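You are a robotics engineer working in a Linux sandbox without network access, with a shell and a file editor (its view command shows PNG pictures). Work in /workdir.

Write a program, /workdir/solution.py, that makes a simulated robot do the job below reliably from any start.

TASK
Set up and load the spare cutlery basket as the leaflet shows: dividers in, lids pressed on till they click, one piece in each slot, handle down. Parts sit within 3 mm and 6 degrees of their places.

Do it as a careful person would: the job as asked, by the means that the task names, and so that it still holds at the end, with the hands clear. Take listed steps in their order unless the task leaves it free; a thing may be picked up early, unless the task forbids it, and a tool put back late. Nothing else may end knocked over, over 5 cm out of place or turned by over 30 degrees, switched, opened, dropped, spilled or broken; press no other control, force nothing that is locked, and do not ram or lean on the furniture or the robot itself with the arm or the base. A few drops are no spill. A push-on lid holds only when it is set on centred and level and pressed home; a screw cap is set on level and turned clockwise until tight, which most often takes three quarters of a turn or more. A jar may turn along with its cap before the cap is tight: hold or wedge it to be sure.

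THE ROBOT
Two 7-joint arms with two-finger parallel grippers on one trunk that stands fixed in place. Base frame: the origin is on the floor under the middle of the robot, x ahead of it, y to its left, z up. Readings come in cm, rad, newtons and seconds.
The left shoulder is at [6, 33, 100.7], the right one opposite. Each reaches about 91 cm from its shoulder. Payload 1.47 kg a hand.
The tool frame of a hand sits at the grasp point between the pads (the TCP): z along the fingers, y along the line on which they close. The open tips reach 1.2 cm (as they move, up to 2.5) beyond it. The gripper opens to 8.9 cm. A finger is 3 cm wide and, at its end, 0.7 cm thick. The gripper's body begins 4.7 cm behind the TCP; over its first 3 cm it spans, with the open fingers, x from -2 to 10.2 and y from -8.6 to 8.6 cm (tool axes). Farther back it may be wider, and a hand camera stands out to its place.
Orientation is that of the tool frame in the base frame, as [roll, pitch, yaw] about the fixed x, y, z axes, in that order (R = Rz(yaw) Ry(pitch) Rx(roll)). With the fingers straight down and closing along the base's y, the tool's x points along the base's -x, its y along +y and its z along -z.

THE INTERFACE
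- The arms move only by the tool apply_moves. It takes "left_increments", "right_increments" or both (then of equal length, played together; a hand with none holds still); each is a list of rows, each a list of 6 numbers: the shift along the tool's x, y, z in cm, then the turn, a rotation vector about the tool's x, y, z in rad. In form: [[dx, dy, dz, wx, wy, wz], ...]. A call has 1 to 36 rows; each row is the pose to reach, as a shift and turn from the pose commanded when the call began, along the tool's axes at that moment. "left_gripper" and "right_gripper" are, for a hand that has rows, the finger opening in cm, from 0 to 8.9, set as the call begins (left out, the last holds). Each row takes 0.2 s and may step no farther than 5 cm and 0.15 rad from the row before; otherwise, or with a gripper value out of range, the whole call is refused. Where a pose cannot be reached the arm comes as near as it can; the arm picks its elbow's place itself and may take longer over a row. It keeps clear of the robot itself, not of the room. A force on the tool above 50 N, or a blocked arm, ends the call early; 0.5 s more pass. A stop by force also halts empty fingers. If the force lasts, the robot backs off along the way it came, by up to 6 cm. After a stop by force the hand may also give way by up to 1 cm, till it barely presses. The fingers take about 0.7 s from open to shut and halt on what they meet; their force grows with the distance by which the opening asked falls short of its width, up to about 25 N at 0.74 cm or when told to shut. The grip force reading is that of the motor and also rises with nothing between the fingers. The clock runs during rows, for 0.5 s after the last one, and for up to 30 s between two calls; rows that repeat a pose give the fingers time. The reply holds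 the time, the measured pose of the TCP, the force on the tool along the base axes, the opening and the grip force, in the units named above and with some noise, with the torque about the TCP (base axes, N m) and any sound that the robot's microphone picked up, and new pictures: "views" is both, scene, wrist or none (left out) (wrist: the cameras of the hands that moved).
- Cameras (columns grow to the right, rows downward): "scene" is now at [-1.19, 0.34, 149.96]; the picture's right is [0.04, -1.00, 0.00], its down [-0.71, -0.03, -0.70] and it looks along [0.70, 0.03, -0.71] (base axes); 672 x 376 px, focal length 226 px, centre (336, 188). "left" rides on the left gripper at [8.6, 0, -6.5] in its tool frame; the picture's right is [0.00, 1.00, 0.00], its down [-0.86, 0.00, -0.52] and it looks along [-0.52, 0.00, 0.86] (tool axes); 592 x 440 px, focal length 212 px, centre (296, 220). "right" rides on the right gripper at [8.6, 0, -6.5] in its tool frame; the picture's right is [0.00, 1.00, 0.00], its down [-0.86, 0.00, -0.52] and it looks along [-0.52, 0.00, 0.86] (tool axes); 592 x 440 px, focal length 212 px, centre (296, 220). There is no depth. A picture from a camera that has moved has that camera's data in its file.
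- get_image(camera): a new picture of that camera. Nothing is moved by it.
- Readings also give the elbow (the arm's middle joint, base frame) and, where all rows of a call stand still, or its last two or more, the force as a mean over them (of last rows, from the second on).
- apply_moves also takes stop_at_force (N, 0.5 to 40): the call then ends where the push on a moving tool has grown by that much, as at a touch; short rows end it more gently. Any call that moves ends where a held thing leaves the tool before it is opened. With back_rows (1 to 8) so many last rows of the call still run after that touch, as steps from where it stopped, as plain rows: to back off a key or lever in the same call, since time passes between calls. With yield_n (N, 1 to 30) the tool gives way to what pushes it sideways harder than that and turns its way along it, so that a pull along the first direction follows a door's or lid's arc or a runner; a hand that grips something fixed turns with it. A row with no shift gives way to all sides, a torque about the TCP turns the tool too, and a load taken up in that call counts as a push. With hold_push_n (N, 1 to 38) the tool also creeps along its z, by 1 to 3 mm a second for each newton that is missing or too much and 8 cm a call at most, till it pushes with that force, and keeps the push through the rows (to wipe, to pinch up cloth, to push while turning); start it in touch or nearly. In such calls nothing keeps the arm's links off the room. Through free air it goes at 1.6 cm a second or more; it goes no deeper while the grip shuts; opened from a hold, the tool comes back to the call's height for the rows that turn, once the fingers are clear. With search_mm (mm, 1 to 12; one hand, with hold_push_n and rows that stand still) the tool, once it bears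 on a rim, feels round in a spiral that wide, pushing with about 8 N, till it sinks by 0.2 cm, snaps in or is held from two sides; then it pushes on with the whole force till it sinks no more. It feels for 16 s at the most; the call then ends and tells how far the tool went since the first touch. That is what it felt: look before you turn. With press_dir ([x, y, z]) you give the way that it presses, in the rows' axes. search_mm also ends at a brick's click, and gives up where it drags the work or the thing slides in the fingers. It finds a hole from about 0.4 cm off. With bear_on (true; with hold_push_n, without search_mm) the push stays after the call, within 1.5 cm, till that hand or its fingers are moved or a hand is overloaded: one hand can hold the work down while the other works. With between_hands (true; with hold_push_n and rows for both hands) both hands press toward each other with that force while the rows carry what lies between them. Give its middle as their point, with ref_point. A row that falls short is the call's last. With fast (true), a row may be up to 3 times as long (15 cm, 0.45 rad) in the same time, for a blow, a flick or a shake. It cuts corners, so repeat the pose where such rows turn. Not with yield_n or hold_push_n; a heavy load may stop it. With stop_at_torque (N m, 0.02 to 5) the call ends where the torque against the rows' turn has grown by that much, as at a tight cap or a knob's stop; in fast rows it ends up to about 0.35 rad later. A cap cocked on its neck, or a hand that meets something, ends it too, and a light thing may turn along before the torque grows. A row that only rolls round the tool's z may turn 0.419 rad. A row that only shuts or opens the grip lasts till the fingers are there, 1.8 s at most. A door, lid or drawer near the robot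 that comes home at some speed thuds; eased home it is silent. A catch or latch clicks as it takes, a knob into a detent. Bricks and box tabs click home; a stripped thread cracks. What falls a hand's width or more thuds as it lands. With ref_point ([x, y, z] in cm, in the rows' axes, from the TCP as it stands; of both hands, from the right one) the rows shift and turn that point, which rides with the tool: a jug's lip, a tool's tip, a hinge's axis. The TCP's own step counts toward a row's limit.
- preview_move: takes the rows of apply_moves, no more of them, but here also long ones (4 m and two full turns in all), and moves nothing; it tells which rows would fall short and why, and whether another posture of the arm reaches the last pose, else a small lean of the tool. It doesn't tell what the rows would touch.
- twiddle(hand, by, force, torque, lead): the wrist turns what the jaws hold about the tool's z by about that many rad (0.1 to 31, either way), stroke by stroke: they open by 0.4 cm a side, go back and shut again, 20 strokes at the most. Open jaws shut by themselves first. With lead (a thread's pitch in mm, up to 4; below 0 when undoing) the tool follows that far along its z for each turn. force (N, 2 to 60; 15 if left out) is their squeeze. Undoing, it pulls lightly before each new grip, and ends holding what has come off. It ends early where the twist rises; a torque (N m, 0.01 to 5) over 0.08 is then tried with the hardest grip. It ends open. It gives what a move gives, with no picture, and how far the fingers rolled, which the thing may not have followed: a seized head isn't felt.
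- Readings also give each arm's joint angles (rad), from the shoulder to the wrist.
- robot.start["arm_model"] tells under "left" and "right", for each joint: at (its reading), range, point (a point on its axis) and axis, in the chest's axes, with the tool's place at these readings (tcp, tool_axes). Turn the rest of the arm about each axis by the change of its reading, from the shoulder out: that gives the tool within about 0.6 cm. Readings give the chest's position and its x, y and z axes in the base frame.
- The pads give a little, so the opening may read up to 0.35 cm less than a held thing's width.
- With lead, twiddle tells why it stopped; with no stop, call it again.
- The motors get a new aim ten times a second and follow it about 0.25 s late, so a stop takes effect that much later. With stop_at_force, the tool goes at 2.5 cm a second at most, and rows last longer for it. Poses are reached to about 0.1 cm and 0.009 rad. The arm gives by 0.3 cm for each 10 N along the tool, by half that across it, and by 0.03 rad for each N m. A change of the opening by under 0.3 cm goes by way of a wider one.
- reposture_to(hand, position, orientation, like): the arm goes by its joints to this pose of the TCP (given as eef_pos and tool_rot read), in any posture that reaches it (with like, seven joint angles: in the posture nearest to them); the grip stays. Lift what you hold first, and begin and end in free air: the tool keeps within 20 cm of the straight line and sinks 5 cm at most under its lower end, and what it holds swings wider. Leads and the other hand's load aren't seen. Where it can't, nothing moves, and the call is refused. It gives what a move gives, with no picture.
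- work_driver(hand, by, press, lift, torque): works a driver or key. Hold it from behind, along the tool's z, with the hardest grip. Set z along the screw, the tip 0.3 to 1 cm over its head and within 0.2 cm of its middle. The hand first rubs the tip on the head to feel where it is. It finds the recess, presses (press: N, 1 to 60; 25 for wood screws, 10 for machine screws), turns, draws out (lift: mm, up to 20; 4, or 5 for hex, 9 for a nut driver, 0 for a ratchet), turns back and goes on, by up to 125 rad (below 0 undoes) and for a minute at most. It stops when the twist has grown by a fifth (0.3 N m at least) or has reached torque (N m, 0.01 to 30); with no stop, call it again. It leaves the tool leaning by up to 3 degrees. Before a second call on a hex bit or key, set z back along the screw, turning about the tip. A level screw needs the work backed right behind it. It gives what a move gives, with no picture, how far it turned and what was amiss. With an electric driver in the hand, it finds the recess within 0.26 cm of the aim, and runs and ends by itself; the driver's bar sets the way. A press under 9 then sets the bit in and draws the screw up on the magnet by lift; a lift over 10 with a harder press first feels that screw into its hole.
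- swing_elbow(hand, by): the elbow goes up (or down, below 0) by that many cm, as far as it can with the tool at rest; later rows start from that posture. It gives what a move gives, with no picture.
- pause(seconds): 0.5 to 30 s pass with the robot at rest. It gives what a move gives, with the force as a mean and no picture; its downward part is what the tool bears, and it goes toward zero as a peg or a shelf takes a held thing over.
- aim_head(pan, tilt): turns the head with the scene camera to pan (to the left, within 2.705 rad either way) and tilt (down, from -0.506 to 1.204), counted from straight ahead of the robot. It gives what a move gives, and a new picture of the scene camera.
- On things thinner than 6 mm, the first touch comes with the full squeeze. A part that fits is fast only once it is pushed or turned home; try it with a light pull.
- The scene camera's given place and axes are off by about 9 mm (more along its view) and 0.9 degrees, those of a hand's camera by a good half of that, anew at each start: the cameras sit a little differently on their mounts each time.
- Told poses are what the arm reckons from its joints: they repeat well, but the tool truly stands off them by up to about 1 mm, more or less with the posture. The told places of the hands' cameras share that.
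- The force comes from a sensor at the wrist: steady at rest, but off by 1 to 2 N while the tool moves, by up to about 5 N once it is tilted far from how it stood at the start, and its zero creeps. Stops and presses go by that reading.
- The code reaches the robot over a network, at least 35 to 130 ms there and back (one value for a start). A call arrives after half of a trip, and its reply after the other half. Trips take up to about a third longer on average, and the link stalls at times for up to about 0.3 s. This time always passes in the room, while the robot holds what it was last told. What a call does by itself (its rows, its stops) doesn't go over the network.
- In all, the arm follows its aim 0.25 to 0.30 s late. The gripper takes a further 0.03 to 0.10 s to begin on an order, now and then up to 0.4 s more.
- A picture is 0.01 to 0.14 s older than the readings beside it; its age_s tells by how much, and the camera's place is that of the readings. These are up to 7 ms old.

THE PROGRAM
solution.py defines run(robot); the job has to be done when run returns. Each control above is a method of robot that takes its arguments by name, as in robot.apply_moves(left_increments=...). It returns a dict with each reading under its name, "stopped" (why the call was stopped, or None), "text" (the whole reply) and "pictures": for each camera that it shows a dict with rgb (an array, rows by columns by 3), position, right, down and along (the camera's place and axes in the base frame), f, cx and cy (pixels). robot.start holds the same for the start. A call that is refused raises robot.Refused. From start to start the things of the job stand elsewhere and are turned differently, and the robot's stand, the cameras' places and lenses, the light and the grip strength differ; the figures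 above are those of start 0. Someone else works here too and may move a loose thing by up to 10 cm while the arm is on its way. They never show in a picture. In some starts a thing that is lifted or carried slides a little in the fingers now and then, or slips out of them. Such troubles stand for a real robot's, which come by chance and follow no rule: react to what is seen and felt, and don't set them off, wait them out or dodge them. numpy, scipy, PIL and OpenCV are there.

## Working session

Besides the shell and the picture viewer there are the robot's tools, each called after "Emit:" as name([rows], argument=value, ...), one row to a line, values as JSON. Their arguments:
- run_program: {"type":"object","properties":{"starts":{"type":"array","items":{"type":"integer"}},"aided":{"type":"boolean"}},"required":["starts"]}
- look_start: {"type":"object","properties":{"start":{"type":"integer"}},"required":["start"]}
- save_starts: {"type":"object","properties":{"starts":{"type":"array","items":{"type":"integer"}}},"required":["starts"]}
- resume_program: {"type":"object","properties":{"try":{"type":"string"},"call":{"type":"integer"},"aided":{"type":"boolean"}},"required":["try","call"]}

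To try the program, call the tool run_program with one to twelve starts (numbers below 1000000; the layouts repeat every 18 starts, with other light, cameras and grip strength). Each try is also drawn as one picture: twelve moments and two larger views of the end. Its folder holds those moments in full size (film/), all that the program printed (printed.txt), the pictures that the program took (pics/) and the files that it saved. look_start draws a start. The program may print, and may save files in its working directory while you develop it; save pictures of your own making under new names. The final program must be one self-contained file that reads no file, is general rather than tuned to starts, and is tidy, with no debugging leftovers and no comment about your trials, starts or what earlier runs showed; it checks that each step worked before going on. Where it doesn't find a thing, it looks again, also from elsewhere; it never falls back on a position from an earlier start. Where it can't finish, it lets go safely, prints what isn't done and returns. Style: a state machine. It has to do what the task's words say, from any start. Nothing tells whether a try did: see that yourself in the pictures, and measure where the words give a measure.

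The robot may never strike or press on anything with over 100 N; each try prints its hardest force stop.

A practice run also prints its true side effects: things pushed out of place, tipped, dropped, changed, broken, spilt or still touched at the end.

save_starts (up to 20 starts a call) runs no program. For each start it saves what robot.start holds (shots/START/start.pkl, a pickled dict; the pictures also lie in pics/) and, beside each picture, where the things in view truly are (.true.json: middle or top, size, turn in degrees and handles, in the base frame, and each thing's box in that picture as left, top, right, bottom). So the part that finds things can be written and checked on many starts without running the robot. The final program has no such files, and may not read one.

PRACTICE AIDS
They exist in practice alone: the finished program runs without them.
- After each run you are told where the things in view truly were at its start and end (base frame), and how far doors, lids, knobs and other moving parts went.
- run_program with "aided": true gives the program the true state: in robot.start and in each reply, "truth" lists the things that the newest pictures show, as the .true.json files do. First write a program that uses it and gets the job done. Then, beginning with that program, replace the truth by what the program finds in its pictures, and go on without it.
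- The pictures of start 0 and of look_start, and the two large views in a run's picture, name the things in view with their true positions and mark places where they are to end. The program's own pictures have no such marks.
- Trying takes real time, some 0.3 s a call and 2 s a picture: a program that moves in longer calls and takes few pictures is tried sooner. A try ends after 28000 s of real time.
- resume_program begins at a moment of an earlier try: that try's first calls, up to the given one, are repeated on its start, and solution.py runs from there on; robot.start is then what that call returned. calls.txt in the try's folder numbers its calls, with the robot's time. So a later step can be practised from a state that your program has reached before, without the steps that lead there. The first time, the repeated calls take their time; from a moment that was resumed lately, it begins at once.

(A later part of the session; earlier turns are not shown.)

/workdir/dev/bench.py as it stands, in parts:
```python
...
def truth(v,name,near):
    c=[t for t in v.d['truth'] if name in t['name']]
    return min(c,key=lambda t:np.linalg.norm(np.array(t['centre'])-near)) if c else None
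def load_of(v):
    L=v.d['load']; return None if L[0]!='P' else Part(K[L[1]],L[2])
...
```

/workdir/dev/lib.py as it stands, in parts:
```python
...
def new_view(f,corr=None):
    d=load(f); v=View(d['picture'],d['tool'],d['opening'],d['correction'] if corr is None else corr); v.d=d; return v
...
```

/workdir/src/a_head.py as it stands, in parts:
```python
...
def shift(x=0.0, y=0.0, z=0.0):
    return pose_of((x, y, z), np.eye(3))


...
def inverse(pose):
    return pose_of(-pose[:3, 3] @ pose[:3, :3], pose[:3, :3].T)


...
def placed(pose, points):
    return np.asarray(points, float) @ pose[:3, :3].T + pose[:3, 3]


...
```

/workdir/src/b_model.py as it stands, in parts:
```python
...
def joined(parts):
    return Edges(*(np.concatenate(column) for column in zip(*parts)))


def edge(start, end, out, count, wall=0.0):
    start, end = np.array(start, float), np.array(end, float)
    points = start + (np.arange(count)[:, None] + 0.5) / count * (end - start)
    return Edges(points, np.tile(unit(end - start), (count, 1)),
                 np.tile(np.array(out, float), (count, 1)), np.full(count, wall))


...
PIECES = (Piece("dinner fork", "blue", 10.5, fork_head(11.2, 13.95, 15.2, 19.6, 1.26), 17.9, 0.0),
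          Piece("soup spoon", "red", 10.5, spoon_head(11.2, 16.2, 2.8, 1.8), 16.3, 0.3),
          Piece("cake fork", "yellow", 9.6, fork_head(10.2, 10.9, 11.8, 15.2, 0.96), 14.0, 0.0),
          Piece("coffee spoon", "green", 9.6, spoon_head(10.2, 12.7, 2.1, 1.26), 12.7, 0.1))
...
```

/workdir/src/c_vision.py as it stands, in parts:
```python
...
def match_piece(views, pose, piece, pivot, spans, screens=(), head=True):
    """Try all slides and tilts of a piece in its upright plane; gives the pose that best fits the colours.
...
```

```bash
cd /workdir; cat dev/hooks.py dev/build.py dev/fake.py dev/restore.py dev/bench.py dev/sum.py dev/lib.py dev/vm.py; cat tmp/mp.py; ls runs | tail -8
```

```text
# ================================================================ development hooks
import copyreg, glob, pickle, time, traceback, os
np.set_printoptions(suppress=True, linewidth=220, precision=2)
DEV = dict(calls=0, state='', shots=0, truth=[], job=None)
_KINDS = {'basket': BASKET, 'divider': DIVIDER, 'lid': LID, **{p.name: p for p in PIECES}}
def _show(p): return np.round(np.r_[p[:3, 3], Rotation.from_matrix(p[:3, :3]).as_euler('xyz', degrees=True)], 2)
def _pack(o):
    if isinstance(o, (Basket, Divider, Lid, Piece)): return ('K', o.name)
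    if isinstance(o, Part): return ('P', o.kind.name, o.pose)
    if isinstance(o, Step): return ('S', o.label)
    if isinstance(o, Box): return ('B', o.pose, o.half)
    if isinstance(o, Arm): return ('A', o.side)
    if isinstance(o, Plan): return ('N', [_pack(x) for x in o])
    if isinstance(o, list): return ('L', [_pack(x) for x in o])
    return ('V', o)
def _unpack(o, job):
    t = o[0]
    if t == 'K': return _KINDS[o[1]]
    if t == 'P':
        for p in job.bench.loose:
            if p.kind.name == o[1] and np.array_equal(p.pose, o[2]): return p
        return Part(_KINDS[o[1]], o[2])
    if t == 'S': return next(s for s in STEPS if s.label == o[1])
    if t == 'B': return Box(o[1], o[2])
    if t == 'A': return job.arms[o[1] == 'right']
    if t == 'N': return Plan(*[_unpack(x, job) for x in o[1]])
    if t == 'L': return [_unpack(x, job) for x in o[1]]
    return o[1]
def _save(job, state):
    link = job.arms[0].link
    d = dict(state=state, calls=DEV['calls'], time=link.readings['time'], model=link.readings['arm_model'],
             pose=link.readings['left_eef_pos'],
             job={k: _pack(v) for k, v in vars(job).items() if k not in ('arms', 'bench')},
             bench={k: _pack(v) for k, v in vars(job.bench).items()},
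             arms=[{k: _pack(v) for k, v in vars(a).items() if k not in ('link', 'linkage')} for a in job.arms])
    pickle.dump(d, open(f"state_{DEV['calls']:04d}_{state}.pkl", 'wb'))
_call = Link.call
def _logged_call(self, control, **a):
    DEV['calls'] += 1
    r = _call(self, control, **a)
    if 'truth' in r and control == 'get_image': DEV['truth'] = r['truth']
    if control != 'get_image':
        h = a.get('hand') or ('left' if 'left_increments' in a else 'right')
        extra = [l for l in r['text'].split('\n') if not l.startswith(('left_', 'right_', 'chest', 'head', 'time', 'right joints', 'left joints', 'stops so far'))]
        print(f"  {DEV['calls']} t{r['time']:.0f}", h[0], control[:3], len(a.get(h + '_increments', [])) or '', r[h + '_eef_pos'], 'F', r[h + '_wrist_force'],
              'w', r[h + '_gripper_width'], 'q', np.round(r[h + '_joint angles'], 1).tolist(), *[e[:260] for e in extra])
    return r
Link.call = _logged_call
_look = Arm.look
def _logged_look(self):
    picture = self.link.call("get_image", camera=self.side)["pictures"][self.side]
    job = DEV['job']
    name = f"v{DEV['calls']:04d}_{DEV['state']}_{self.side[0]}.pkl"
    other = job.other(self)
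    pickle.dump(dict(picture={k: (np.asarray(v, np.uint8) if k == 'rgb' else v) for k, v in picture.items()}, tool=self.pose, opening=self.opening, correction=self.correction, truth=DEV['truth'],
                     basket=job.bench.basket, load=_pack(self.load), other=(other.pose, other.opening, _pack(other.load)), fitted=_pack(job.bench.fitted),
                     label=job.todo[0].label if job.todo else ''), open(name, 'wb'))
    print('  look', name)
    if job.todo and DEV['state'] not in ('search', 'calibrate', 'find_basket'):
        kind = job.todo[0].kind.name
        for t in DEV['truth']:
            if kind in t['name'] and np.linalg.norm(np.array(t['centre'])[:2] - self.pose[:2, 3]) < 13:
                print('     T', t['name'], t['centre'], t['yaw'], t['tilt'], t['foot_top_z'])
        for arm in job.arms:
            if arm.load:
                k = arm.load.kind; mid = placed(arm.pose @ arm.load.pose, (k.length / 2, 0, 0) if k in PIECES else (0, 0, 3.65 if k is DIVIDER else 1.1))
                near = [t for t in DEV['truth'] if k.name in t['name'] and np.linalg.norm(t['centre'] - mid) < 3]
                for t in near: print('     HELD', k.name, 'truth - model', np.array(t['centre']) - mid, 'truth', t['yaw'], t['tilt'], 'model', _show(arm.pose @ arm.load.pose)[3:])
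    return View(picture, self.pose, self.opening, self.correction)
Arm.look = _logged_look
_refine = refine
def refine(view, pose, kind, spread, screens=(), reach=8.0, pivot=np.eye(4)):
    fit = _refine(view, pose, kind, spread, screens, reach, pivot)
    if DEV['state'] != 'search':
        d = step_between(pose @ pivot, fit.pose @ pivot)
        mid = placed(fit.pose, ((kind.length / 2 if kind in PIECES else 0), 0, 0))
        print('     fit', getattr(kind, 'name', type(kind).__name__), 'share %.2f' % fit.share, 'moved', d[:3], np.degrees(d[3:]), 'at', mid, _show(fit.pose)[3:])
    return fit
_calibrate = calibrate
def calibrate(views, basket):
    c, fit = _calibrate(views, basket)
    print('     calibration', _show(c), 'basket', _show(fit.pose), 'share %.2f' % fit.share, len(views))
    return c, fit
def _wrap(name):
    method = getattr(Job, name)
    def wrapped(self):
        DEV['state'] = name; _save(self, name)
        print(f"== {name} {self.todo[0].label if self.todo else ''} (call {DEV['calls']}, cpu {time.process_time():.0f}, real {time.time() - DEV['t0']:.0f})")
        if STOP and STOP(self, name): return State.DONE
        out = method(self)
        if name == 'search':
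            for p in self.bench.loose: print('     loose', p.kind.name, _show(p.pose))
        if name == 'choose' and out is State.PICK:
            print('     plan', self.plan.arm.side, _show(self.plan.part.pose), self.plan[2:])
        return out
    setattr(Job, name, wrapped)
for _s in State:
    if _s is not State.DONE: _wrap(_s.name.lower())
def run(robot):
    DEV['t0'] = time.time()
    state = State.FIND_BASKET
    if 'arm_model' not in robot.start:
        for f in sorted(glob.glob('/workdir/runs/*/state_*.pkl'), reverse=True):
            d = pickle.load(open(f, 'rb'))
            if abs(d['time'] - robot.start['time']) < 0.25 and np.allclose(d['pose'], robot.start['left_eef_pos'], atol=0.06) and d['state'] != 'recover': break
        else: raise SystemExit('no state')
        print('resuming', f)
        robot.start['arm_model'] = d['model']; DEV['calls'] = d['calls']
        job = Job(robot)
        for k, v in d['bench'].items(): setattr(job.bench, k, _unpack(v, job))
        for k, v in d['job'].items(): setattr(job, k, _unpack(v, job))
        for a, s in zip(job.arms, d['arms']):
            for k, v in s.items(): setattr(a, k, _unpack(v, job))
        state = State[d['state'].upper()]
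    else:
        job = Job(robot)
    DEV['job'] = job
    job.run(state)
    print('real', time.time() - DEV['t0'], 'cpu', time.process_time())
import sys,glob
text=''.join(open(f).read() for f in sorted(glob.glob('/workdir/src/*.py')))
if len(sys.argv)>1:
    text+=open('/workdir/dev/hooks.py').read()+'\nSTOP = '+(sys.argv[2] if len(sys.argv)>2 else 'None')+'\n'
open('/workdir/solution.py','w').write(text)
compile(text,'solution.py','exec'); print(text.count('\n'),'lines')
"""Kinematic stand-in: no physics, no vision.  python3 dev/fake.py X0 Y0 seed [v]"""
from lib import *
import lib, traceback
G=lib.__dict__
class FakeRobot:
    class Refused(Exception): pass
    def __init__(s,verbose):
        s.start=load('/workdir/shots/6/start.pkl'); s.r={k:v for k,v in s.start.items() if k!='pictures'}; s.L=linkages(); s.v=verbose; s.t=0; s.n=0; s.width=0; s.worst=0
    def setp(s,h,p,q):
        s.r[h+'_eef_pos']=p[:3,3].tolist(); s.r[h+'_tool_rot']=Rotation.from_matrix(p[:3,:3]).as_euler('xyz').tolist(); s.r[h+'_joint angles']=list(q)
    def reply(s,stopped=None,text=''): s.n+=1; return dict(s.r,text=text,stopped=stopped)
    def apply_moves(s,**a):
        for h in ('left','right'):
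            if h+'_increments' in a:
                p0=tool_of(s.r,h); q=np.array([s.r[h+'_joint angles']]); rows=a[h+'_increments']; text=''
                p=p0@nudge(np.array(rows[-1])); q,st=s.L[h].solve(np.array([p]),q,ease=(0.3,)*6)
                if np.isinf(st[0]): text='out of reach'
                else: s.worst=max(s.worst,st[0])
                s.setp(h,p,q[0]); s.t+=.2*len(rows)+.7
                if h+'_gripper' in a:
                    g=a[h+'_gripper']; s.r[h+'_gripper_width']=g if g>0 else s.width
                if s.v: print('   ',h[0],'move',show(p),np.round(q[0],1),np.round(st,1))
        return s.reply(text=text+' heard: snap')
    def reposture_to(s,hand,position,orientation,like):
        s.t+=1+np.abs(np.array(like)-s.r[hand+'_joint angles']).max()*1.6
        p=pose_of(position,Rotation.from_euler('xyz',orientation).as_matrix()); s.setp(hand,p,like)
        if s.v: print('   ',hand[0],'swing',show(p),np.round(like,1))
        return s.reply()
def scene(X0,Y0,seed):
    rng=np.random.default_rng(seed); parts=[Part(DIVIDER,shift(X0,Y0+d,MAT_Z)) for d in (5.2,0,-5.2)]
    for k,ys in zip(PIECES,((41.5,37.1,32.7),(27.9,22.8,17.7),(-18.3,-22.7,-27.1),(-31.6,-36,-40.4))): parts+=[Part(k,shift(X0+5.5,Y0+y,76.2)) for y in ys]
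    for y in (39,18,-16,-37):
        for _ in range(500):
            if abs(y)>30 and rng.random()<.3: p=shift(X0+rng.uniform(0,10),Y0+np.sign(y)*rng.uniform(49,54),MAT_Z-.8)@turn('z',rng.uniform(0,180))
            else: p=shift(X0+rng.uniform(-4.5,0),Y0+y+rng.uniform(-4,5),MAT_Z)@turn('z',rng.uniform(0,180))
            if clearance(skin(boxes_at(p,LID.boxes)),[b for o in parts for b in o.boxes()+boxes_at(o.pose,o.kind.holder)])>1.0: break
        parts.append(Part(LID,p))
    return shift(X0+16.2,Y0-1.95,MAT_Z),parts
class FakeView:
    def tint_at(s,n,p): return np.full(len(p),50.)
def simulate(X0,Y0,seed,verbose=False):
    R=FakeRobot(verbose); job=Job(R); B,parts=scene(X0,Y0,seed)
    Arm.look=lambda s: FakeView()
    G['guess_baskets']=lambda v,c: [B]
    G['calibrate']=lambda v,b: (np.eye(4),Fit(b,1))
    G['refine']=lambda views,pose,*a,**k: Fit(pose,1)
    def fp(view,kind,centre,size,*a,**k):
        src=job.bench.loose if job.bench.front is not None else parts
        return [p.pose for p in src if p.kind is kind and (np.abs(middle_of(p)[:2]-centre)<size).all()]
    G['find_parts']=fp
    close=Arm.__dict__.get('_close') or Arm.close; Arm._close=close
    def cl(s,l,w): R.width=w; close(s,l,w); R.width=0
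    Arm.close=cl
    state=State.FIND_BASKET; log=[]; t=time.process_time()
    while state is not State.DONE:
        try:
            if verbose: print(state.name,job.todo[0].label if job.todo else '')
            was=state; state=getattr(job,state.name.lower())()
            if was is State.CHOOSE and state is State.PICK: log.append(job.plan.arm.side[0]+str(job.plan.grip)+('R' if job.plan.relay else ''))
            if len(log)>40: raise Trouble('loop')
        except Trouble as e:
            log.append(f'!! {job.todo[0].label if job.todo else ""} {state.name}: {e}')
            if verbose: traceback.print_exc()
            break
    print((X0,Y0,seed),'t %.0f calls %d cpu %.0f worst %.1f'%(R.t,R.n,time.process_time()-t,R.worst),*log,flush=True); return job
if __name__=='__main__':
    if len(sys.argv)>3: simulate(float(sys.argv[1]),float(sys.argv[2]),int(sys.argv[3]),len(sys.argv)>4)
    else:
        from multiprocessing import Pool
        seed=int(sys.argv[1]) if len(sys.argv)>1 else 0
        def one(a): simulate(*a)
        with Pool(2) as P: P.map(one,[(x,y,seed*100+i) for i,(x,y) in enumerate(((63,-5.5),(63,4.5),(58,-.5),(53,-.5),(53,-5.5),(48,4.5),(48,-10.5),(48,-15.5),(48,-.5),(48,-5.5),(43,-5.5),(43,-.5)))],1)
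"""A Job on the stand-in robot, restored from a saved state."""
from fake import *
_K={'basket':BASKET,'divider':DIVIDER,'lid':LID,**{p.name:p for p in PIECES}}
def unpack(o,job):
    t=o[0]
    if t=='K': return _K[o[1]]
    if t=='P':
        for p in job.bench.loose:
            if p.kind.name==o[1] and np.array_equal(p.pose,o[2]): return p
        return Part(_K[o[1]],o[2])
    if t=='S': return next(s for s in STEPS if s.label==o[1])
    if t=='B': return Box(o[1],o[2])
    if t=='A': return job.arms[o[1]=='right']
    if t=='N': return Plan(*[unpack(x,job) for x in o[1]])
    if t=='L': return [unpack(x,job) for x in o[1]]
    return o[1]
def restore(f,verbose=True,**qs):
    d=load(f); R=FakeRobot(verbose)
    if 'readings' in d: R.r.update(d['readings'])
    for h,(q,w) in qs.items(): R.setp(h,R.L[h].forward(np.array([q]))[0][0],q); R.r[h+'_gripper_width']=w
    R.start=dict(R.r); job=Job(R)
    for k,v in d['bench'].items(): setattr(job.bench,k,unpack(v,job))
    for k,v in d['job'].items(): setattr(job,k,unpack(v,job))
    for a,s in zip(job.arms,d['arms']):
        for k,v in s.items(): setattr(a,k,unpack(v,job))
    return R,job
"""Offline check of basket and held-lid fits against truth."""
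from lib import *
K={'divider':DIVIDER,'lid':LID,**{p.name:p for p in PIECES}}
def bench_of(v):
    b=Bench(); b.basket=v.d['basket'].copy(); b.fitted=[Part(K[x[1]],x[2]) for x in v.d['fitted'][1]]; return b
def truth(v,name,near):
    c=[t for t in v.d['truth'] if name in t['name']]
    return min(c,key=lambda t:np.linalg.norm(np.array(t['centre'])-near)) if c else None
def load_of(v):
    L=v.d['load']; return None if L[0]!='P' else Part(K[L[1]],L[2])
if __name__=='__main__':
    for f in sorted(glob.glob('/workdir/runs/01[2-9]*/v*set_lid*')):
        v=new_view(f); b=bench_of(v); L=load_of(v); p=v.tool@L.pose
        fit=refine(v,p,LID,(0.4,0.2,0.3,1,5,1),(),10,shift(*placed(inverse(L.pose),(0,0,1.5))))
        mid=placed(fit.pose,(0,0,1.1)); t=truth(v,'lid',mid)
        b0=b.basket.copy()
        B=b.sight_basket(v,boxes_at(fit.pose,LID.boxes,.15)); tb=truth(v,'basket',B[:3,3]+(0,0,4))
        bc=placed(B,(0,(15.9-12.47)/2,0))
        print(f[14:],v.d['label'],'lid t-fit',np.round(t['centre']-mid,2),'t-prior',np.round(t['centre']-placed(p,(0,0,1.1)),2),'yaw %.1f sh %.2f'%(heading(fit.pose),fit.share),'| basket',None if tb is None else (np.round(tb['centre'][:2]-B[:2,3],2),np.round(tb['centre'][:2]-b0[:2,3],2)),'yaw %.1f %.1f'%(heading(B),heading(b0)))
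"""Troubles and retries of some runs."""
import sys,re,glob
for d in sorted(glob.glob(f'/workdir/runs/{sys.argv[1]}*')):
    L=open(d+'/printed.txt').read().split('\n'); print('#',d[14:]); state=''; looks=0; out=[]; t=0
    usual={'insert_divider':3,'set_lid':1,'insert_piece':3,'press_lid':2}
    for l in L+['== end']:
        m=re.match(r'  (\d+) t(\d+)',l)
        if m: t=m.group(2); c=m.group(1)
        if l.startswith('=='):
            n=state.split(' ')[0]
            if looks>usual.get(n,99): print('   retries',looks-usual[n],state)
            state=l[3:]; looks=0
        elif l.startswith('  look'): looks+=1
        elif l and not l.startswith((' ','real')): print(f'   [{state.split(" (")[0]}; call {c} t{t}]',l[:200])
        elif 'thud' in l or 'left the tool' in l: print('   ',state.split(' (')[0],re.sub(r' q \[[^]]*\]','',l)[:220])
import sys,glob,pickle,os,json,time
sys.path.insert(0,'/workdir/dev')
for f in sorted(glob.glob('/workdir/src/*.py')): exec(compile(open(f).read(),f,'exec'))
from PIL import Image, ImageDraw
np.set_printoptions(suppress=True,linewidth=200,precision=3)
def stack(ims,out,c=1):
    w=max(i.width for i in ims);h=max(i.height for i in ims)
    W=Image.new('RGB',(w*c,h*((len(ims)+c-1)//c)))
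    for k,i in enumerate(ims): W.paste(i,((k%c)*w,(k//c)*h))
    W.save(out)
def load(f): return pickle.load(open(glob.glob(f)[0],'rb'))
def tool_of(r,h): return pose_of(r[h+'_eef_pos'],Rotation.from_euler('xyz',r[h+'_tool_rot']).as_matrix())
def old_view(f,corr=np.eye(4)):
    d=load(f); h=d['cam']; return View(d,pose_of(*d[h+'_pose']),d[h+'_w'],corr)
def new_view(f,corr=None):
    d=load(f); v=View(d['picture'],d['tool'],d['opening'],d['correction'] if corr is None else corr); v.d=d; return v
def show(p): return np.round(np.r_[p[:3,3],Rotation.from_matrix(p[:3,:3]).as_euler('xyz',degrees=True)],2)
def draw(view,items,scale=1,crop=None,label='',screens=()):
    im=Image.fromarray(view.rgb.astype(np.uint8)).resize((592*scale,440*scale),Image.BICUBIC); dr=ImageDraw.Draw(im)
    for pose,shape in items:
        e=shape.edges(placed(inverse(pose),view.camera[:3,3])); uv=(view.project(placed(pose,e.points))+.5)*scale
        for u,v in uv: dr.rectangle([u-.5,v-.5,u+.5,v+.5],fill=(255,0,255))
        P,px,n,_=match_edges(view,view.camera,pose,shape,screens,1.3)
        for u,v in (px+.5)*scale: dr.rectangle([u-.5,v-.5,u+.5,v+.5],fill=(0,255,0))
    if crop: im=im.crop(tuple(int(c*scale) for c in crop))
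    ImageDraw.Draw(im).text((3,3),label,fill=(255,255,0)); return im
def linkages(i=6):
    s=load(f'/workdir/shots/{i}/start.pkl'); ch=pose_of(s['chest position'],np.transpose(s['chest axes']))
    return {h:Linkage(s['arm_model'][h],ch) for h in ('left','right')}
from lib import *
import argparse
ap=argparse.ArgumentParser(); ap.add_argument('files',nargs='+'); ap.add_argument('-c',type=int,default=3); ap.add_argument('-s',type=float,default=1); ap.add_argument('--crop')
a=ap.parse_args(); ims=[]
for f in a.files:
    im=Image.fromarray(load(f)['picture']['rgb'])
    if a.crop: im=im.crop(tuple(map(int,a.crop.split(','))))
    im=im.resize((int(im.width*a.s),int(im.height*a.s)),Image.BICUBIC); ImageDraw.Draw(im).text((3,3),f[5:],fill=(255,255,0)); ims.append(im)
stack(ims,'/workdir/tmp/a.png',min(a.c,len(ims)))
import sys; sys.path.insert(0,'/workdir/dev')
from bench import *
rng=np.random.default_rng(0)
def rep(v,k,p):
    mid=placed(p,(k.length/2,0,0)); t=truth(v,k.name,mid)
    if t is None: return 'no truth'
    d=(np.array(t['centre'])-mid)@p[:3,:3]
    return '%5.2f %5.2f %5.2f %4.1f'%(*d,t['tilt']-np.degrees(np.arccos(abs(p[2,0])))) if t['tilt']<45 else '%5.2f %5.2f %5.2f %4.1f(%d)'%(*d,np.degrees(np.arcsin(p[2,0])),90-t['tilt'])
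mode=sys.argv[1]
if mode=='ho':
  for d in sorted(glob.glob('/workdir/runs/01[4-9]*')):
    fs=sorted(glob.glob(d+'/v*hand_over*'))
    for a,b in zip(fs[::2],fs[1::2]):
        g,t=new_view(a),new_view(b); L=load_of(g); k=L.kind; p=g.tool@L.pose
        hands=boxes_at(g.tool,hand_boxes(g.d['opening']),.15)+boxes_at(t.tool,hand_boxes(t.d['opening']),.15)
        pads=shift(*placed(inverse(L.pose),(0,0,1.5))); out=[]
        for trial in range(2):
            e=rng.uniform(-1,1,3)*(1,.3,15)*(trial>0); q=p@pads@shift(e[0],0,e[1])@turn('y',e[2])@inverse(pads)
            t0=time.time(); m=match_piece([g,t],q,k,pads,(1.5,.6,22),hands); t1=time.time()-t0
            out.append(rep(g,k,m))
        print(a[14:32],k.name[:6],'prior',rep(g,k,p),'|',' | '.join(out),'%.1fs'%t1)
if mode=='held':
  for f in sorted(glob.glob('/workdir/runs/01[5-9]*/v*insert_piece*')):
    v=new_view(f); L=load_of(v)
    if L is None: continue
    k=L.kind; p=v.tool@L.pose; pads=shift(*placed(inverse(L.pose),(0,0,1.5))); out=[]
    for trial in range(2):
        e=rng.uniform(-1,1,3)*(.8,0,8)*(trial>0); q=p@pads@shift(e[0],0,e[1])@turn('y',e[2])@inverse(pads)
        m=match_piece([v],q,k,pads,(1.2,0,14),head=False)
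        f2=refine(v,m,k,(0.03,0.1,0.05,0.01,1,2),(),6,pads)
        out.append(rep(v,k,f2.pose)+' %.2f tw %4.1f'%(f2.share,twist_of(v,f2.pose,k)))
    print(f[14:32],k.name[:6],'|',' | '.join(out))
014_start0
014_start1
014_start17
014_start6
015_start20
015_start21
015_start22
015_start24
```

```bash
cd /workdir; python3 dev/sum.py 015; grep -n -i "left the tool\|Refus" runs/015_start2*/printed.txt | cut -c1-400 | head -30
```

```text
# 015_start20
   [finish ; call 550 t1010] The basket is set up and loaded.
# 015_start21
   retries 1 set_lid lid 1 (call 85, cpu 24, real 304)
   [set_lid lid 2; call 108 t199] lid 2: the part slipped out of the fingers
    find_basket lid 2   109 t200 r rep  [38.78, 4.98, 89.7] F [0.1, 0.4, 0.3] w 0.0 stopped (right hand): the held thing left the tool; the commanded pose is now the measured one
   [find_basket lid 2; call 109 t200] lid 2: the move ended early
   retries 1 set_lid lid 4 (call 170, cpu 37, real 626)
   [insert_piece cake fork 1; call 418 t777] cake fork 1: the handle does not go into its slot
   retries 2 insert_piece cake fork 1 (call 396, cpu 78, real 1413)
   [find_basket cake fork 1; call 440 t795] cake fork 1: the left arm fell short
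   [find_basket cake fork 1; call 440 t795] cake fork 1: the left arm found no free way
# 015_start22
    insert_piece dinner fork 1   195 t343 l app 4 [62.73, 16.27, 93.23] F [-0.2, 0.3, 0.4] w 0.0 heard: thud
   [insert_piece dinner fork 1; call 195 t343] dinner fork 1: the part slipped out of the fingers
    find_basket dinner fork 1   196 t344 r app 1 [34.93, -44.24, 105.3] F [-0.1, 0.2, -0.3] w 0.0 stopped in row 1 (left hand): the held thing left the tool; the commanded pose is now the measured one
   [find_basket dinner fork 1; call 196 t344] dinner fork 1: the move ended early
   [insert_piece dinner fork 3; call 325 t596] dinner fork 3: the handle does not go into its slot
   retries 2 insert_piece dinner fork 3 (call 303, cpu 59, real 1062)
   [find_basket dinner fork 3; call 380 t643] dinner fork 3: the left arm found no free way
   [find_basket dinner fork 3; call 404 t659] dinner fork 3: the left arm found no free way
# 015_start24
   retries 1 set_lid lid 3 (call 130, cpu 28, real 470)
    pick dinner fork 1   174 t311 l app 5 [51.15, 36.25, 83.98] F [-0.5, -0.7, 0.0] w 0.0 stopped in row 5 (left hand): the held thing left the tool; the commanded pose is now the measured one
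   [pick dinner fork 1; call 174 t311] dinner fork 1: the part slipped out of the fingers
   [hand_over dinner fork 1; call 195 t352] dinner fork 1: the left arm found no free way
   [hand_over dinner fork 1; call 203 t376] dinner fork 1: the dinner fork does not sit in the fingers as it should
runs/015_start21/printed.txt:228:  109 t200 r rep  [38.78, 4.98, 89.7] F [0.1, 0.4, 0.3] w 0.0 q [0.7, 0.0, 0.2, 2.4, -0.2, 0.4, 0.5] stopped (right hand): the held thing left the tool; the commanded pose is now the measured one
runs/015_start22/printed.txt:371:  196 t344 r app 1 [34.93, -44.24, 105.3] F [-0.1, 0.2, -0.3] w 0.0 q [-0.4, -0.7, -0.1, 2.4, 0.2, 1.3, -1.2] stopped in row 1 (left hand): the held thing left the tool; the commanded pose is now the measured one
runs/015_start24/printed.txt:335:  174 t311 l app 5 [51.15, 36.25, 83.98] F [-0.5, -0.7, 0.0] w 0.0 q [0.1, 0.0, -0.0, 2.7, 0.6, -0.0, -0.6] stopped in row 5 (left hand): the held thing left the tool; the commanded pose is now the measured one
```

```bash
cd /workdir; grep -n "hand_over dinner fork 1" runs/015_start24/printed.txt; sed -n '325,420p' runs/015_start24/printed.txt | cut -c1-260
```

```text
387:== hand_over dinner fork 1 (call 195, cpu 40, real 715)
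400:== hand_over dinner fork 1 (call 200, cpu 48, real 762)
  look v0170_pick_l.pkl
     T dinner fork [58.3, 36.0, 76.2] -90.0 90 [75.8, 76.7]
     T dinner fork [58.3, 31.6, 76.2] -90.0 90 [75.8, 76.7]
     T dinner fork [58.3, 27.2, 76.2] -90.0 90 [75.8, 76.7]
     fit dinner fork share 0.76 moved [-0.09 -0.04  0.03] [ 0.05 -0.69  0.41] at [49.28 36.19 76.29] [   0.04   -0.69 -179.55]
     fit dinner fork share 0.44 moved [ 0.47  0.19 -0.38] [ 0.33 -1.23  0.81] at [49.37 31.46 75.92] [   0.32   -1.23 -178.62]
     fit dinner fork share 0.77 moved [-0.07 -0.   -0.07] [ 0.14 -0.33 -0.2 ] at [49.32 27.33 76.16] [  0.15  -0.33 179.97]
  171 t306 l app 3 [51.32, 36.19, 81.26] F [-0.5, -0.9, 0.0] w 2.59 q [-0.2, 0.2, 0.3, 2.5, 1.3, -0.1, -1.2]
  172 t308 l app 9 [51.26, 36.19, 78.16] F [-0.4, -0.6, 0.1] w 2.59 q [0.1, 0.3, -0.0, 2.3, 2.1, -0.0, -2.0]
  173 t309 l app 1 [51.26, 36.19, 78.17] F [-0.3, -0.6, 0.1] w 1.4 q [0.1, 0.3, -0.0, 2.3, 2.1, -0.0, -2.0]
  174 t311 l app 5 [51.15, 36.25, 83.98] F [-0.5, -0.7, 0.0] w 0.0 q [0.1, 0.0, -0.0, 2.7, 0.6, -0.0, -0.6] stopped in row 5 (left hand): the held thing left the tool; the commanded pose is now the measured one
dinner fork 1: the part slipped out of the fingers
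== recover dinner fork 1 (call 174, cpu 34, real 632)
  175 t312 l app 1 [51.16, 36.24, 83.98] F [-0.4, -0.8, 0.0] w 2.42 q [0.1, 0.0, -0.0, 2.7, 0.6, -0.0, -0.6]
  176 t314 l app 4 [51.15, 36.27, 89.53] F [-0.6, -0.6, -0.2] w 2.42 q [-0.1, -0.2, 0.0, 2.7, 0.2, 0.2, -0.2]
== find_basket dinner fork 1 (call 176, cpu 34, real 636)
  177 t315 r app 1 [34.94, -44.27, 105.35] F [0.0, 0.1, -0.6] w 0.0 q [-0.3, -0.7, -0.1, 2.4, 0.2, 1.3, -1.2]
  178 t317 l rep  [34.88, 44.29, 105.29] F [-0.6, -0.6, 0.0] w 2.42 q [-0.4, -0.7, -0.1, 2.4, 0.2, 1.3, -1.2]
  179 t321 r rep  [41.1, -7.47, 104.81] F [0.7, -0.3, 0.3] w 0.0 q [0.6, -0.4, 0.2, 2.4, -0.4, 0.8, 1.0]
  look v0180_find_basket_r.pkl
     fit Assembly share 0.88 moved [ 0.62 -0.04 -0.09] [ 0.24 -0.09 -0.1 ] at [59.3  -7.51 74.71] [ 0.24 -0.09 -0.1 ]
     fit Assembly share 0.33 moved [-0.39 -0.09  0.31] [ 0.39 -0.04 -1.47] at [ 59.87 -44.87  75.11] [  0.39  -0.03 -89.47]
     fit Assembly share 0.26 moved [0.33 0.16 0.21] [-0.33  0.18 -2.62] at [ 54.13 -47.89  75.01] [  -0.34    0.17 -178.62]
     fit Assembly share 0.89 moved [ 0.13 -0.04 -0.11] [ 0.23 -0.09 -0.18] at [59.31 -7.51 74.69] [ 0.23 -0.09 -0.1 ]
== calibrate dinner fork 1 (call 180, cpu 36, real 652)
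== search dinner fork 1 (call 180, cpu 36, real 652)
  181 t327 r rep  [34.94, -42.86, 96.78] F [0.3, 0.3, -0.5] w 0.0 q [-0.6, -0.8, -0.0, 2.8, 0.6, 1.0, -1.5]
  look v0182_search_r.pkl
  183 t331 r rep  [33.97, -7.6, 96.82] F [0.6, 0.1, -0.1] w 0.0 q [0.6, -0.6, 0.3, 2.7, -0.4, 0.7, 1.2]
  look v0184_search_r.pkl
  185 t334 l app 1 [34.93, 44.25, 105.28] F [-0.3, -0.5, 0.1] w 0.0 q [-0.4, -0.7, -0.1, 2.4, 0.2, 1.3, -1.2]
  186 t337 r rep  [34.9, -44.32, 105.32] F [0.5, 0.2, -0.5] w 0.0 q [-0.3, -0.7, -0.2, 2.4, 0.2, 1.3, -1.2]
  187 t341 l rep  [33.81, 25.41, 96.77] F [-0.7, -0.7, 0.1] w 0.0 q [0.9, -1.3, -0.5, 3.0, -0.9, 1.1, 1.0]
  look v0188_search_l.pkl
     loose dinner fork [48.16 36.22 76.2   0.    0.01  0.53]
     loose dinner fork [48.47 31.79 76.19  0.01  0.   -0.02]
     loose dinner fork [48.49 27.39 76.2   0.01 -0.   -0.16]
     loose soup spoon [48.47 22.54 76.2  -0.01 -0.    0.04]
     loose soup spoon [48.54 17.49 76.2  -0.01  0.   -0.39]
     loose soup spoon [48.54 12.3  76.2  -0.    0.    0.03]
     loose cake fork [ 48.26 -23.85  76.2    0.     0.     0.23]
     loose cake fork [ 48.29 -28.22  76.2    0.     0.     0.16]
     loose cake fork [ 48.34 -32.59  76.19   0.01   0.     0.06]
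     loose coffee spoon [ 48.29 -37.12  76.2    0.01  -0.     0.05]
     loose coffee spoon [ 48.31 -41.57  76.2    0.    -0.     0.2 ]
     loose coffee spoon [ 48.31 -46.02  76.2   -0.01  -0.     0.2 ]
== choose dinner fork 1 (call 188, cpu 39, real 690)
     plan left [48.16 36.22 76.2   0.    0.01  0.53] (0, 1, False)
== pick dinner fork 1 (call 188, cpu 39, real 690)
  189 t343 l app 1 [33.83, 25.44, 96.8] F [-0.6, -0.7, 0.1] w 2.8 q [0.9, -1.3, -0.5, 3.0, -0.9, 1.1, 1.0]
  190 t346 l rep  [52.16, 36.3, 86.73] F [-0.4, -0.2, 0.1] w 2.8 q [1.2, 0.6, -1.4, 2.2, 0.7, 1.0, 2.6]
  look v0191_pick_l.pkl
     T dinner fork [58.1, 36.2, 76.2] -90.0 90 [75.8, 76.7]
     T dinner fork [58.3, 31.6, 76.2] -90.0 90 [75.8, 76.7]
     T dinner fork [58.3, 27.2, 76.2] -90.0 90 [75.8, 76.7]
     fit dinner fork share 0.98 moved [-0.11  0.07 -0.19] [0.1  0.68 0.44] at [49.49 27.17 75.95] [   0.1     0.68 -179.06]
     fit dinner fork share 0.89 moved [-0.17 -0.01 -0.28] [ 0.26  0.68 -0.69] at [49.24 36.32 75.87] [   0.26    0.68 -179.94]
     fit dinner fork share 0.64 moved [-0.22  0.02 -0.37] [0.35 0.22 0.69] at [49.53 31.66 75.81] [   0.35    0.21 -179.64]
  192 t347 l app 4 [52.5, 36.31, 80.38] F [-0.9, -0.2, 0.1] w 2.8 q [1.1, 0.7, -1.2, 2.2, 0.8, 0.9, 2.5]
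  193 t350 l app 9 [52.5, 36.34, 77.41] F [-0.6, -0.3, 0.3] w 2.8 q [1.0, 0.7, -1.1, 2.2, 0.9, 0.8, 2.4]
  194 t351 l app 1 [52.51, 36.33, 77.41] F [-0.5, -0.3, 0.2] w 1.4 q [1.0, 0.7, -1.1, 2.2, 0.9, 0.8, 2.4]
  195 t352 l app 6 [52.52, 36.27, 83.42] F [-0.4, -0.4, -0.4] w 1.4 q [1.2, 0.6, -1.3, 2.2, 0.8, 0.9, 2.5]
== hand_over dinner fork 1 (call 195, cpu 40, real 715)
dinner fork 1: the left arm found no free way
== recover dinner fork 1 (call 195, cpu 44, real 720)
  196 t359 l app 4 [52.51, 36.29, 89.23] F [-0.6, 0.0, -0.3] w 1.4 q [1.3, 0.5, -1.5, 2.1, 0.6, 1.0, 2.6]
== find_basket dinner fork 1 (call 196, cpu 44, real 735)
  197 t362 l app 6 [46.52, 36.31, 99.23] F [-0.4, -0.2, -0.5] w 1.4 q [1.7, 0.6, -2.0, 2.2, 0.6, 1.3, 2.6]
  198 t366 l rep  [38.32, -7.53, 109.82] F [-0.6, -0.7, -0.8] w 1.4 q [1.1, -0.1, 0.0, 1.9, -0.5, 1.1, 1.3]
  199 t367 l app 5 [41.26, -7.53, 104.8] F [-0.6, -0.6, -0.3] w 1.4 q [1.0, -0.0, -0.0, 2.0, -0.6, 1.0, 1.3]
  look v0200_find_basket_l.pkl
     fit Assembly share 0.83 moved [ 0.44 -0.06 -0.06] [ 0.17 -0.05 -0.04] at [59.5  -7.33 74.74] [ 0.17 -0.05 -0.04]
     fit Assembly share 0.26 moved [-0.37 -0.21  0.25] [-0.04 -0.39 -1.78] at [ 60.08 -44.98  75.05] [ -0.03  -0.39 -89.78]
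     fit Assembly share 0.25 moved [ 0.44 -0.13  0.4 ] [-0.28  0.6  -2.3 ] at [ 54.44 -47.65  75.2 ] [  -0.29    0.59 -178.3 ]
     fit Assembly share 0.84 moved [ 0.19  0.19 -0.07] [ 0.16 -0.05  0.06] at [59.5  -7.33 74.73] [ 0.16 -0.05 -0.04]
== hand_over dinner fork 1 (call 200, cpu 48, real 762)
  201 t372 l rep  [42.81, -12.64, 83.28] F [-0.6, -0.2, -0.3] w 1.4 q [0.9, 0.5, -0.0, 1.7, 0.0, 0.9, 2.4]
  202 t374 r app 1 [34.91, -44.21, 105.25] F [0.8, 0.3, -0.3] w 3.67 q [-0.3, -0.7, -0.1, 2.4, 0.2, 1.3, -1.2]
  203 t376 r rep  [42.91, -31.77, 85.52] F [0.1, 0.6, -0.4] w 3.67 q [-0.7, 0.2, 0.2, 2.4, 0.9, 1.3, -2.6]
  look v0204_hand_over_l.pkl
     T dinner fork [42.7, -17.6, 78.4] 180.0 110 [74.6, 82.2]
     fit dinner fork share 0.33 moved [-0.01 -0.08 -0.  ] [ 0.    0.1  -0.82] at [ 42.67 -18.37  81.74] [ -0.09   0.04 -90.92]
dinner fork 1: the dinner fork does not sit in the fingers as it should
== recover dinner fork 1 (call 204, cpu 49, real 782)
real 781.7296276092529 cpu 48.77887642
```

```bash
cd /workdir; awk '/== pick dinner fork 2/,/== choose dinner fork 3/' runs/015_start20/printed.txt | cut -c1-230
```

```text
== pick dinner fork 2 (call 200, cpu 37, real 748)
  201 t370 r rep  [34.9, -44.24, 105.33] F [0.3, 0.7, 0.0] w 3.51 q [-0.4, -0.7, -0.1, 2.4, 0.2, 1.3, -1.2]
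  202 t372 l rep  [56.02, 41.56, 87.1] F [-0.7, -0.2, 0.0] w 2.81 q [-0.2, 0.1, 0.1, 2.5, 0.4, 0.1, -0.5]
  look v0203_pick_l.pkl
     T dinner fork [63.3, 41.6, 76.2] -90.0 90 [75.8, 76.7]
     T dinner fork [63.3, 37.2, 76.2] -90.0 90 [75.8, 76.7]
     fit dinner fork share 0.82 moved [-0.05  0.    0.14] [0.02 0.27 0.03] at [54.14 41.5  76.32] [  0.02   0.27 179.9 ]
     fit dinner fork share 0.61 moved [ 0.26  0.03 -0.16] [ 0.19  0.37 -2.15] at [54.23 37.03 76.01] [  0.19   0.37 179.5 ]
  204 t373 l app 3 [56.09, 41.44, 81.29] F [-1.4, -0.3, -0.2] w 2.81 q [-0.4, 0.2, 0.3, 2.4, 0.7, -0.0, -0.8]
  205 t376 l app 9 [56.09, 41.52, 78.21] F [-1.0, 0.0, 0.0] w 2.81 q [-0.5, 0.4, 0.5, 2.4, 0.8, -0.1, -0.9]
  206 t376 l app 1 [56.1, 41.52, 78.22] F [-1.2, 0.0, -0.1] w 1.4 q [-0.5, 0.4, 0.5, 2.4, 0.8, -0.2, -0.9]
  207 t378 l app 5 [56.12, 41.45, 84.17] F [-1.1, -0.3, -0.4] w 1.4 q [-0.2, 0.2, 0.1, 2.5, 0.6, 0.1, -0.7]
== hand_over dinner fork 2 (call 207, cpu 38, real 768)
  208 t383 l app 9 [46.14, 41.43, 100.21] F [-0.9, -0.1, -0.8] w 1.4 q [-0.2, -0.5, -0.1, 2.6, 0.1, 0.6, -0.3]
  209 t385 l rep  [42.82, -1.32, 93.73] F [-0.6, -0.8, 0.6] w 1.4 q [0.5, -0.0, 0.1, 2.3, 0.6, 0.7, -1.4]
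  210 t386 l app 6 [47.89, -1.2, 83.7] F [-0.1, -0.9, 0.2] w 1.4 q [0.5, 0.3, 0.1, 2.2, 0.8, 0.5, -1.6]
  211 t389 r rep  [47.88, -21.79, 85.5] F [-1.4, 0.4, -0.6] w 3.51 q [-0.2, 0.2, 0.1, 2.3, 1.1, 1.1, -2.5]
  look v0212_hand_over_l.pkl
     T dinner fork [48.0, -8.3, 81.7] -180.0 90 [81.2, 82.2]
     HELD dinner fork truth - model [ 0.09  0.05 -0.11] truth -180.0 90 model [  0.08  -0.13 -89.97]
     fit dinner fork share 1.00 moved [ 0.1   0.01 -0.08] [-0.01 -0.65  0.18] at [47.94 -8.46 81.81] [  0.06  -0.78 -89.79]
  look v0213_hand_over_r.pkl
     HELD dinner fork truth - model [ 0.06  0.16 -0.11] truth -180.0 90 model [  0.06  -0.78 -89.79]
     fit Head share 1.00 moved [0.07 0.1  0.01] [ 0.   -1.19  0.08] at [48.    1.25 81.62] [  0.07  -1.97 -89.71]
  214 t390 r app 2 [48.11, -20.25, 84.96] F [-1.8, 0.1, -0.3] w 3.51 q [-0.2, 0.2, 0.1, 2.3, 1.1, 1.1, -2.4]
  215 t392 r app 9 [48.11, -17.41, 82.86] F [-1.3, 0.5, -0.2] w 3.51 q [-0.2, 0.3, 0.1, 2.3, 1.2, 1.0, -2.5]
  216 t394 r app 1 [48.09, -17.42, 82.86] F [-2.3, 0.0, -0.2] w 2.44 q [-0.2, 0.3, 0.1, 2.3, 1.2, 1.0, -2.5]
  217 t394 l app 1 [47.86, -1.23, 83.68] F [-0.4, -0.7, 0.7] w 2.81 q [0.5, 0.3, 0.1, 2.2, 0.8, 0.5, -1.6]
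  218 t396 l app 4 [47.9, -0.72, 90.58] F [-0.2, -0.8, 0.7] w 2.81 q [0.5, 0.2, 0.1, 2.1, 0.7, 0.7, -1.5]
== insert_piece dinner fork 2 (call 218, cpu 40, real 809)
  219 t398 l rep  [34.82, 44.3, 105.33] F [-1.5, -0.4, 0.3] w 2.81 q [-0.3, -0.7, -0.2, 2.4, 0.2, 1.3, -1.2]
  220 t401 r app 4 [48.04, -17.39, 92.88] F [-1.6, 0.3, -0.7] w 2.44 q [-0.2, 0.0, 0.1, 2.3, 1.1, 1.2, -2.2]
  221 t404 r rep  [48.85, 8.4, 114.97] F [2.6, 2.0, -1.9] w 2.44 q [0.6, -0.1, 0.3, 1.9, -0.8, 0.7, -1.7]
  222 t406 r app 6 [48.88, 8.3, 104.92] F [2.6, 1.8, -1.7] w 2.44 q [0.6, 0.0, 0.3, 2.1, -1.1, 0.6, -1.5]
  look v0223_insert_piece_r.pkl
     T dinner fork [51.9, 9.8, 96.5] -88.0 15 [86.7, 106.2]
     HELD dinner fork truth - model [ 0.33 -0.04 -0.04] truth -88.0 15 model [ 145.16  -72.81 -144.09]
     fit dinner fork share 0.86 moved [-0.    0.02 -0.04] [ 0.03 -0.09  0.29] at [51.62  9.82 96.55] [ 146.13  -72.9  -145.08]
     fit Assembly share 0.85 moved [-0.15 -0.02 -0.04] [-0.01 -0.07 -0.07] at [64.27  2.56 74.76] [-0.01 -0.07 -0.12]
  224 t408 r app 7 [59.56, 8.61, 102.94] F [2.7, 2.0, -1.7] w 2.44 q [0.5, 0.3, 0.2, 1.8, -1.1, 0.5, -1.6]
  look v0225_insert_piece_r.pkl
     T dinner fork [67.6, 11.6, 85.0] -90.0 0 [75.2, 94.8]
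     T dinner fork [62.6, 10.1, 94.5] -88.0 15 [84.7, 104.2]
     HELD dinner fork truth - model [ 0.3  -0.03 -0.07] truth -88.0 15 model [ 146.13  -72.9  -145.08]
     fit dinner fork share 0.65 moved [ 0.    0.03 -0.  ] [-0.13 -0.01 -0.12] at [62.3  10.18 94.57] [ 145.71  -72.83 -144.77]
     fit lid share 0.87 moved [ 0.05 -0.01  0.  ] [-0.   -0.    0.04] at [64.34 11.59 82.7 ] [-0.   -0.   -0.08]
  226 t411 r app 16 [59.51, 8.65, 101.5] F [3.0, 1.9, -0.7] w 2.44 q [0.5, 0.3, 0.2, 1.8, -1.1, 0.5, -1.5] stopped in row 11 (right hand): the force on the tool changed by as much as was asked; the commanded pose now lies on the r
  227 t416 r app 14 [63.63, 11.54, 100.85] F [1.8, 0.3, -1.4] w 2.44 q [0.5, 0.6, 0.3, 1.3, -0.8, 0.9, -2.0]
  228 t420 r app 15 [63.56, 11.52, 94.3] F [2.1, 1.5, -1.6] w 2.44 q [0.5, 0.6, 0.3, 1.4, -0.8, 0.8, -1.9]
  229 t420 r app 1 [63.58, 11.54, 94.37] F [2.2, 1.4, -1.2] w 3.51 q [0.5, 0.6, 0.3, 1.4, -0.8, 0.8, -1.9]
  230 t422 r app 6 [60.11, 11.52, 101.29] F [2.4, 1.4, -1.0] w 3.51 q [0.5, 0.5, 0.3, 1.4, -0.8, 0.9, -1.9]
  look v0231_insert_piece_r.pkl
     T dinner fork [67.6, 11.6, 85.0] -90.0 0 [75.2, 94.8]
     T dinner fork [64.3, 11.6, 85.0] -90.0 1 [75.2, 94.8]
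     fit Assembly share 0.78 moved [ 0.09  0.02 -0.02] [ 0.   -0.01  0.14] at [64.35  2.58 74.78] [ 0.   -0.01  0.02]
== choose dinner fork 3 (call 231, cpu 43, real 866)
```

```bash
cd /workdir; cp -r src src_015; cat > tmp/mp2.py <<'EOF'
import sys; sys.path.insert(0,'/workdir/dev')
from bench import *
V=[new_view(f) for f in sorted(glob.glob('/workdir/runs/01[5-9]*/v*insert_piece*'))]
V=[v for v in V if load_of(v) is not None]
def err(v,k,p):
    mid=placed(p,(k.length/2,0,0)); t=truth(v,k.name,mid)
    if t is None: return None
    d=(np.array(t['centre'])-mid)@p[:3,:3]
    return np.r_[d,t['tilt']-np.degrees(np.arccos(abs(p[2,0])))]
for rz,rx in ((0.45,0),(0.55,0),(0.35,0),(0.45,.15),(0.45,-.15)):
    E={k.name:[] for k in PIECES}; P={k.name:[] for k in PIECES}
    for k in PIECES:
        k.rivets=joined([edge((x+rx + side, -0.08, rz), (x+rx + side, 0.08, rz), (-np.sign(side), 0, 0), 5) for x in (2.35, 7.18) for side in (0.16, -0.16)])
    for v in V:
        L=load_of(v); k=L.kind; p=v.tool@L.pose; pads=shift(*placed(inverse(L.pose),(0,0,1.5)))
        m=match_piece([v],p,k,pads,(1.2,0,14),head=False)
        e=err(v,k,m); e0=err(v,k,p)
        if e is not None and abs(e0[0])<.35: E[k.name].append(e-0); P[k.name].append(e0)
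    print(rz,rx)
    for n in E: print('  ',n,len(E[n]),np.median(E[n],0),np.std(E[n],0),'prior',np.median(P[n],0),np.std(P[n],0))
EOF
export OMP_NUM_THREADS=1; python3 tmp/mp2.py
```

```text
0.45 0
   dinner fork 14 [-0.281 -0.002 -0.252 -1.137] [0.094 0.056 0.088 0.592] prior [-0.147 -0.002 -0.226 -1.148] [0.059 0.056 0.079 0.6  ]
   soup spoon 12 [-0.116  0.033 -0.262 -0.338] [0.082 0.062 0.054 0.382] prior [-0.114  0.033 -0.255 -0.269] [0.039 0.062 0.091 0.681]
   cake fork 11 [-0.242  0.034 -0.251 -1.148] [0.118 0.069 0.093 0.96 ] prior [-0.131  0.034 -0.253 -1.148] [0.091 0.069 0.146 1.605]
   coffee spoon 6 [-0.118  0.133 -0.196 -0.561] [0.067 0.067 0.053 0.265] prior [-0.095  0.133 -0.152 -1.135] [0.055 0.067 0.069 0.479]
0.55 0
   dinner fork 14 [-0.424 -0.002 -0.252 -1.137] [0.07  0.056 0.089 0.592] prior [-0.147 -0.002 -0.226 -1.148] [0.059 0.056 0.079 0.6  ]
   soup spoon 12 [-0.209  0.033 -0.269 -0.338] [0.048 0.062 0.062 0.489] prior [-0.114  0.033 -0.255 -0.269] [0.039 0.062 0.091 0.681]
   cake fork 11 [-0.284  0.034 -0.307 -0.331] [0.132 0.069 0.106 0.899] prior [-0.131  0.034 -0.253 -1.148] [0.091 0.069 0.146 1.605]
   coffee spoon 6 [-0.22   0.133 -0.214 -0.751] [0.055 0.067 0.036 0.473] prior [-0.095  0.133 -0.152 -1.135] [0.055 0.067 0.069 0.479]
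0.35 0
   dinner fork 14 [-0.131 -0.002 -0.226 -1.148] [0.083 0.056 0.089 0.555] prior [-0.147 -0.002 -0.226 -1.148] [0.059 0.056 0.079 0.6  ]
   soup spoon 12 [ 0.007  0.033 -0.263 -0.338] [0.084 0.062 0.054 0.382] prior [-0.114  0.033 -0.255 -0.269] [0.039 0.062 0.091 0.681]
   cake fork 11 [-0.134  0.034 -0.307 -0.331] [0.132 0.069 0.106 0.899] prior [-0.131  0.034 -0.253 -1.148] [0.091 0.069 0.146 1.605]
   coffee spoon 6 [-0.095  0.133 -0.233 -0.449] [0.055 0.067 0.026 0.478] prior [-0.095  0.133 -0.152 -1.135] [0.055 0.067 0.069 0.479]
0.45 0.15
   dinner fork 14 [-0.131 -0.002 -0.226 -1.148] [0.096 0.056 0.089 0.555] prior [-0.147 -0.002 -0.226 -1.148] [0.059 0.056 0.079 0.6  ]
   soup spoon 12 [ 0.022  0.033 -0.255 -0.338] [0.095 0.062 0.057 0.445] prior [-0.114  0.033 -0.255 -0.269] [0.039 0.062 0.091 0.681]
   cake fork 11 [-0.092  0.034 -0.248 -1.148] [0.114 0.069 0.089 0.906] prior [-0.131  0.034 -0.253 -1.148] [0.091 0.069 0.146 1.605]
   coffee spoon 6 [ 0.033  0.133 -0.167 -0.769] [0.067 0.067 0.064 0.459] prior [-0.095  0.133 -0.152 -1.135] [0.055 0.067 0.069 0.479]
0.45 -0.15
   dinner fork 14 [-0.431 -0.002 -0.252 -1.137] [0.094 0.056 0.089 0.592] prior [-0.147 -0.002 -0.226 -1.148] [0.059 0.056 0.079 0.6  ]
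   soup spoon 12 [-0.25   0.033 -0.304 -0.269] [0.111 0.062 0.086 0.443] prior [-0.114  0.033 -0.255 -0.269] [0.039 0.062 0.091 0.681]
   cake fork 11 [-0.392  0.034 -0.345 -0.331] [0.113 0.069 0.099 1.048] prior [-0.131  0.034 -0.253 -1.148] [0.091 0.069 0.146 1.605]
   coffee spoon 6 [-0.284  0.133 -0.249 -0.323] [0.082 0.067 0.046 0.465] prior [-0.095  0.133 -0.152 -1.135] [0.055 0.067 0.069 0.479]
```

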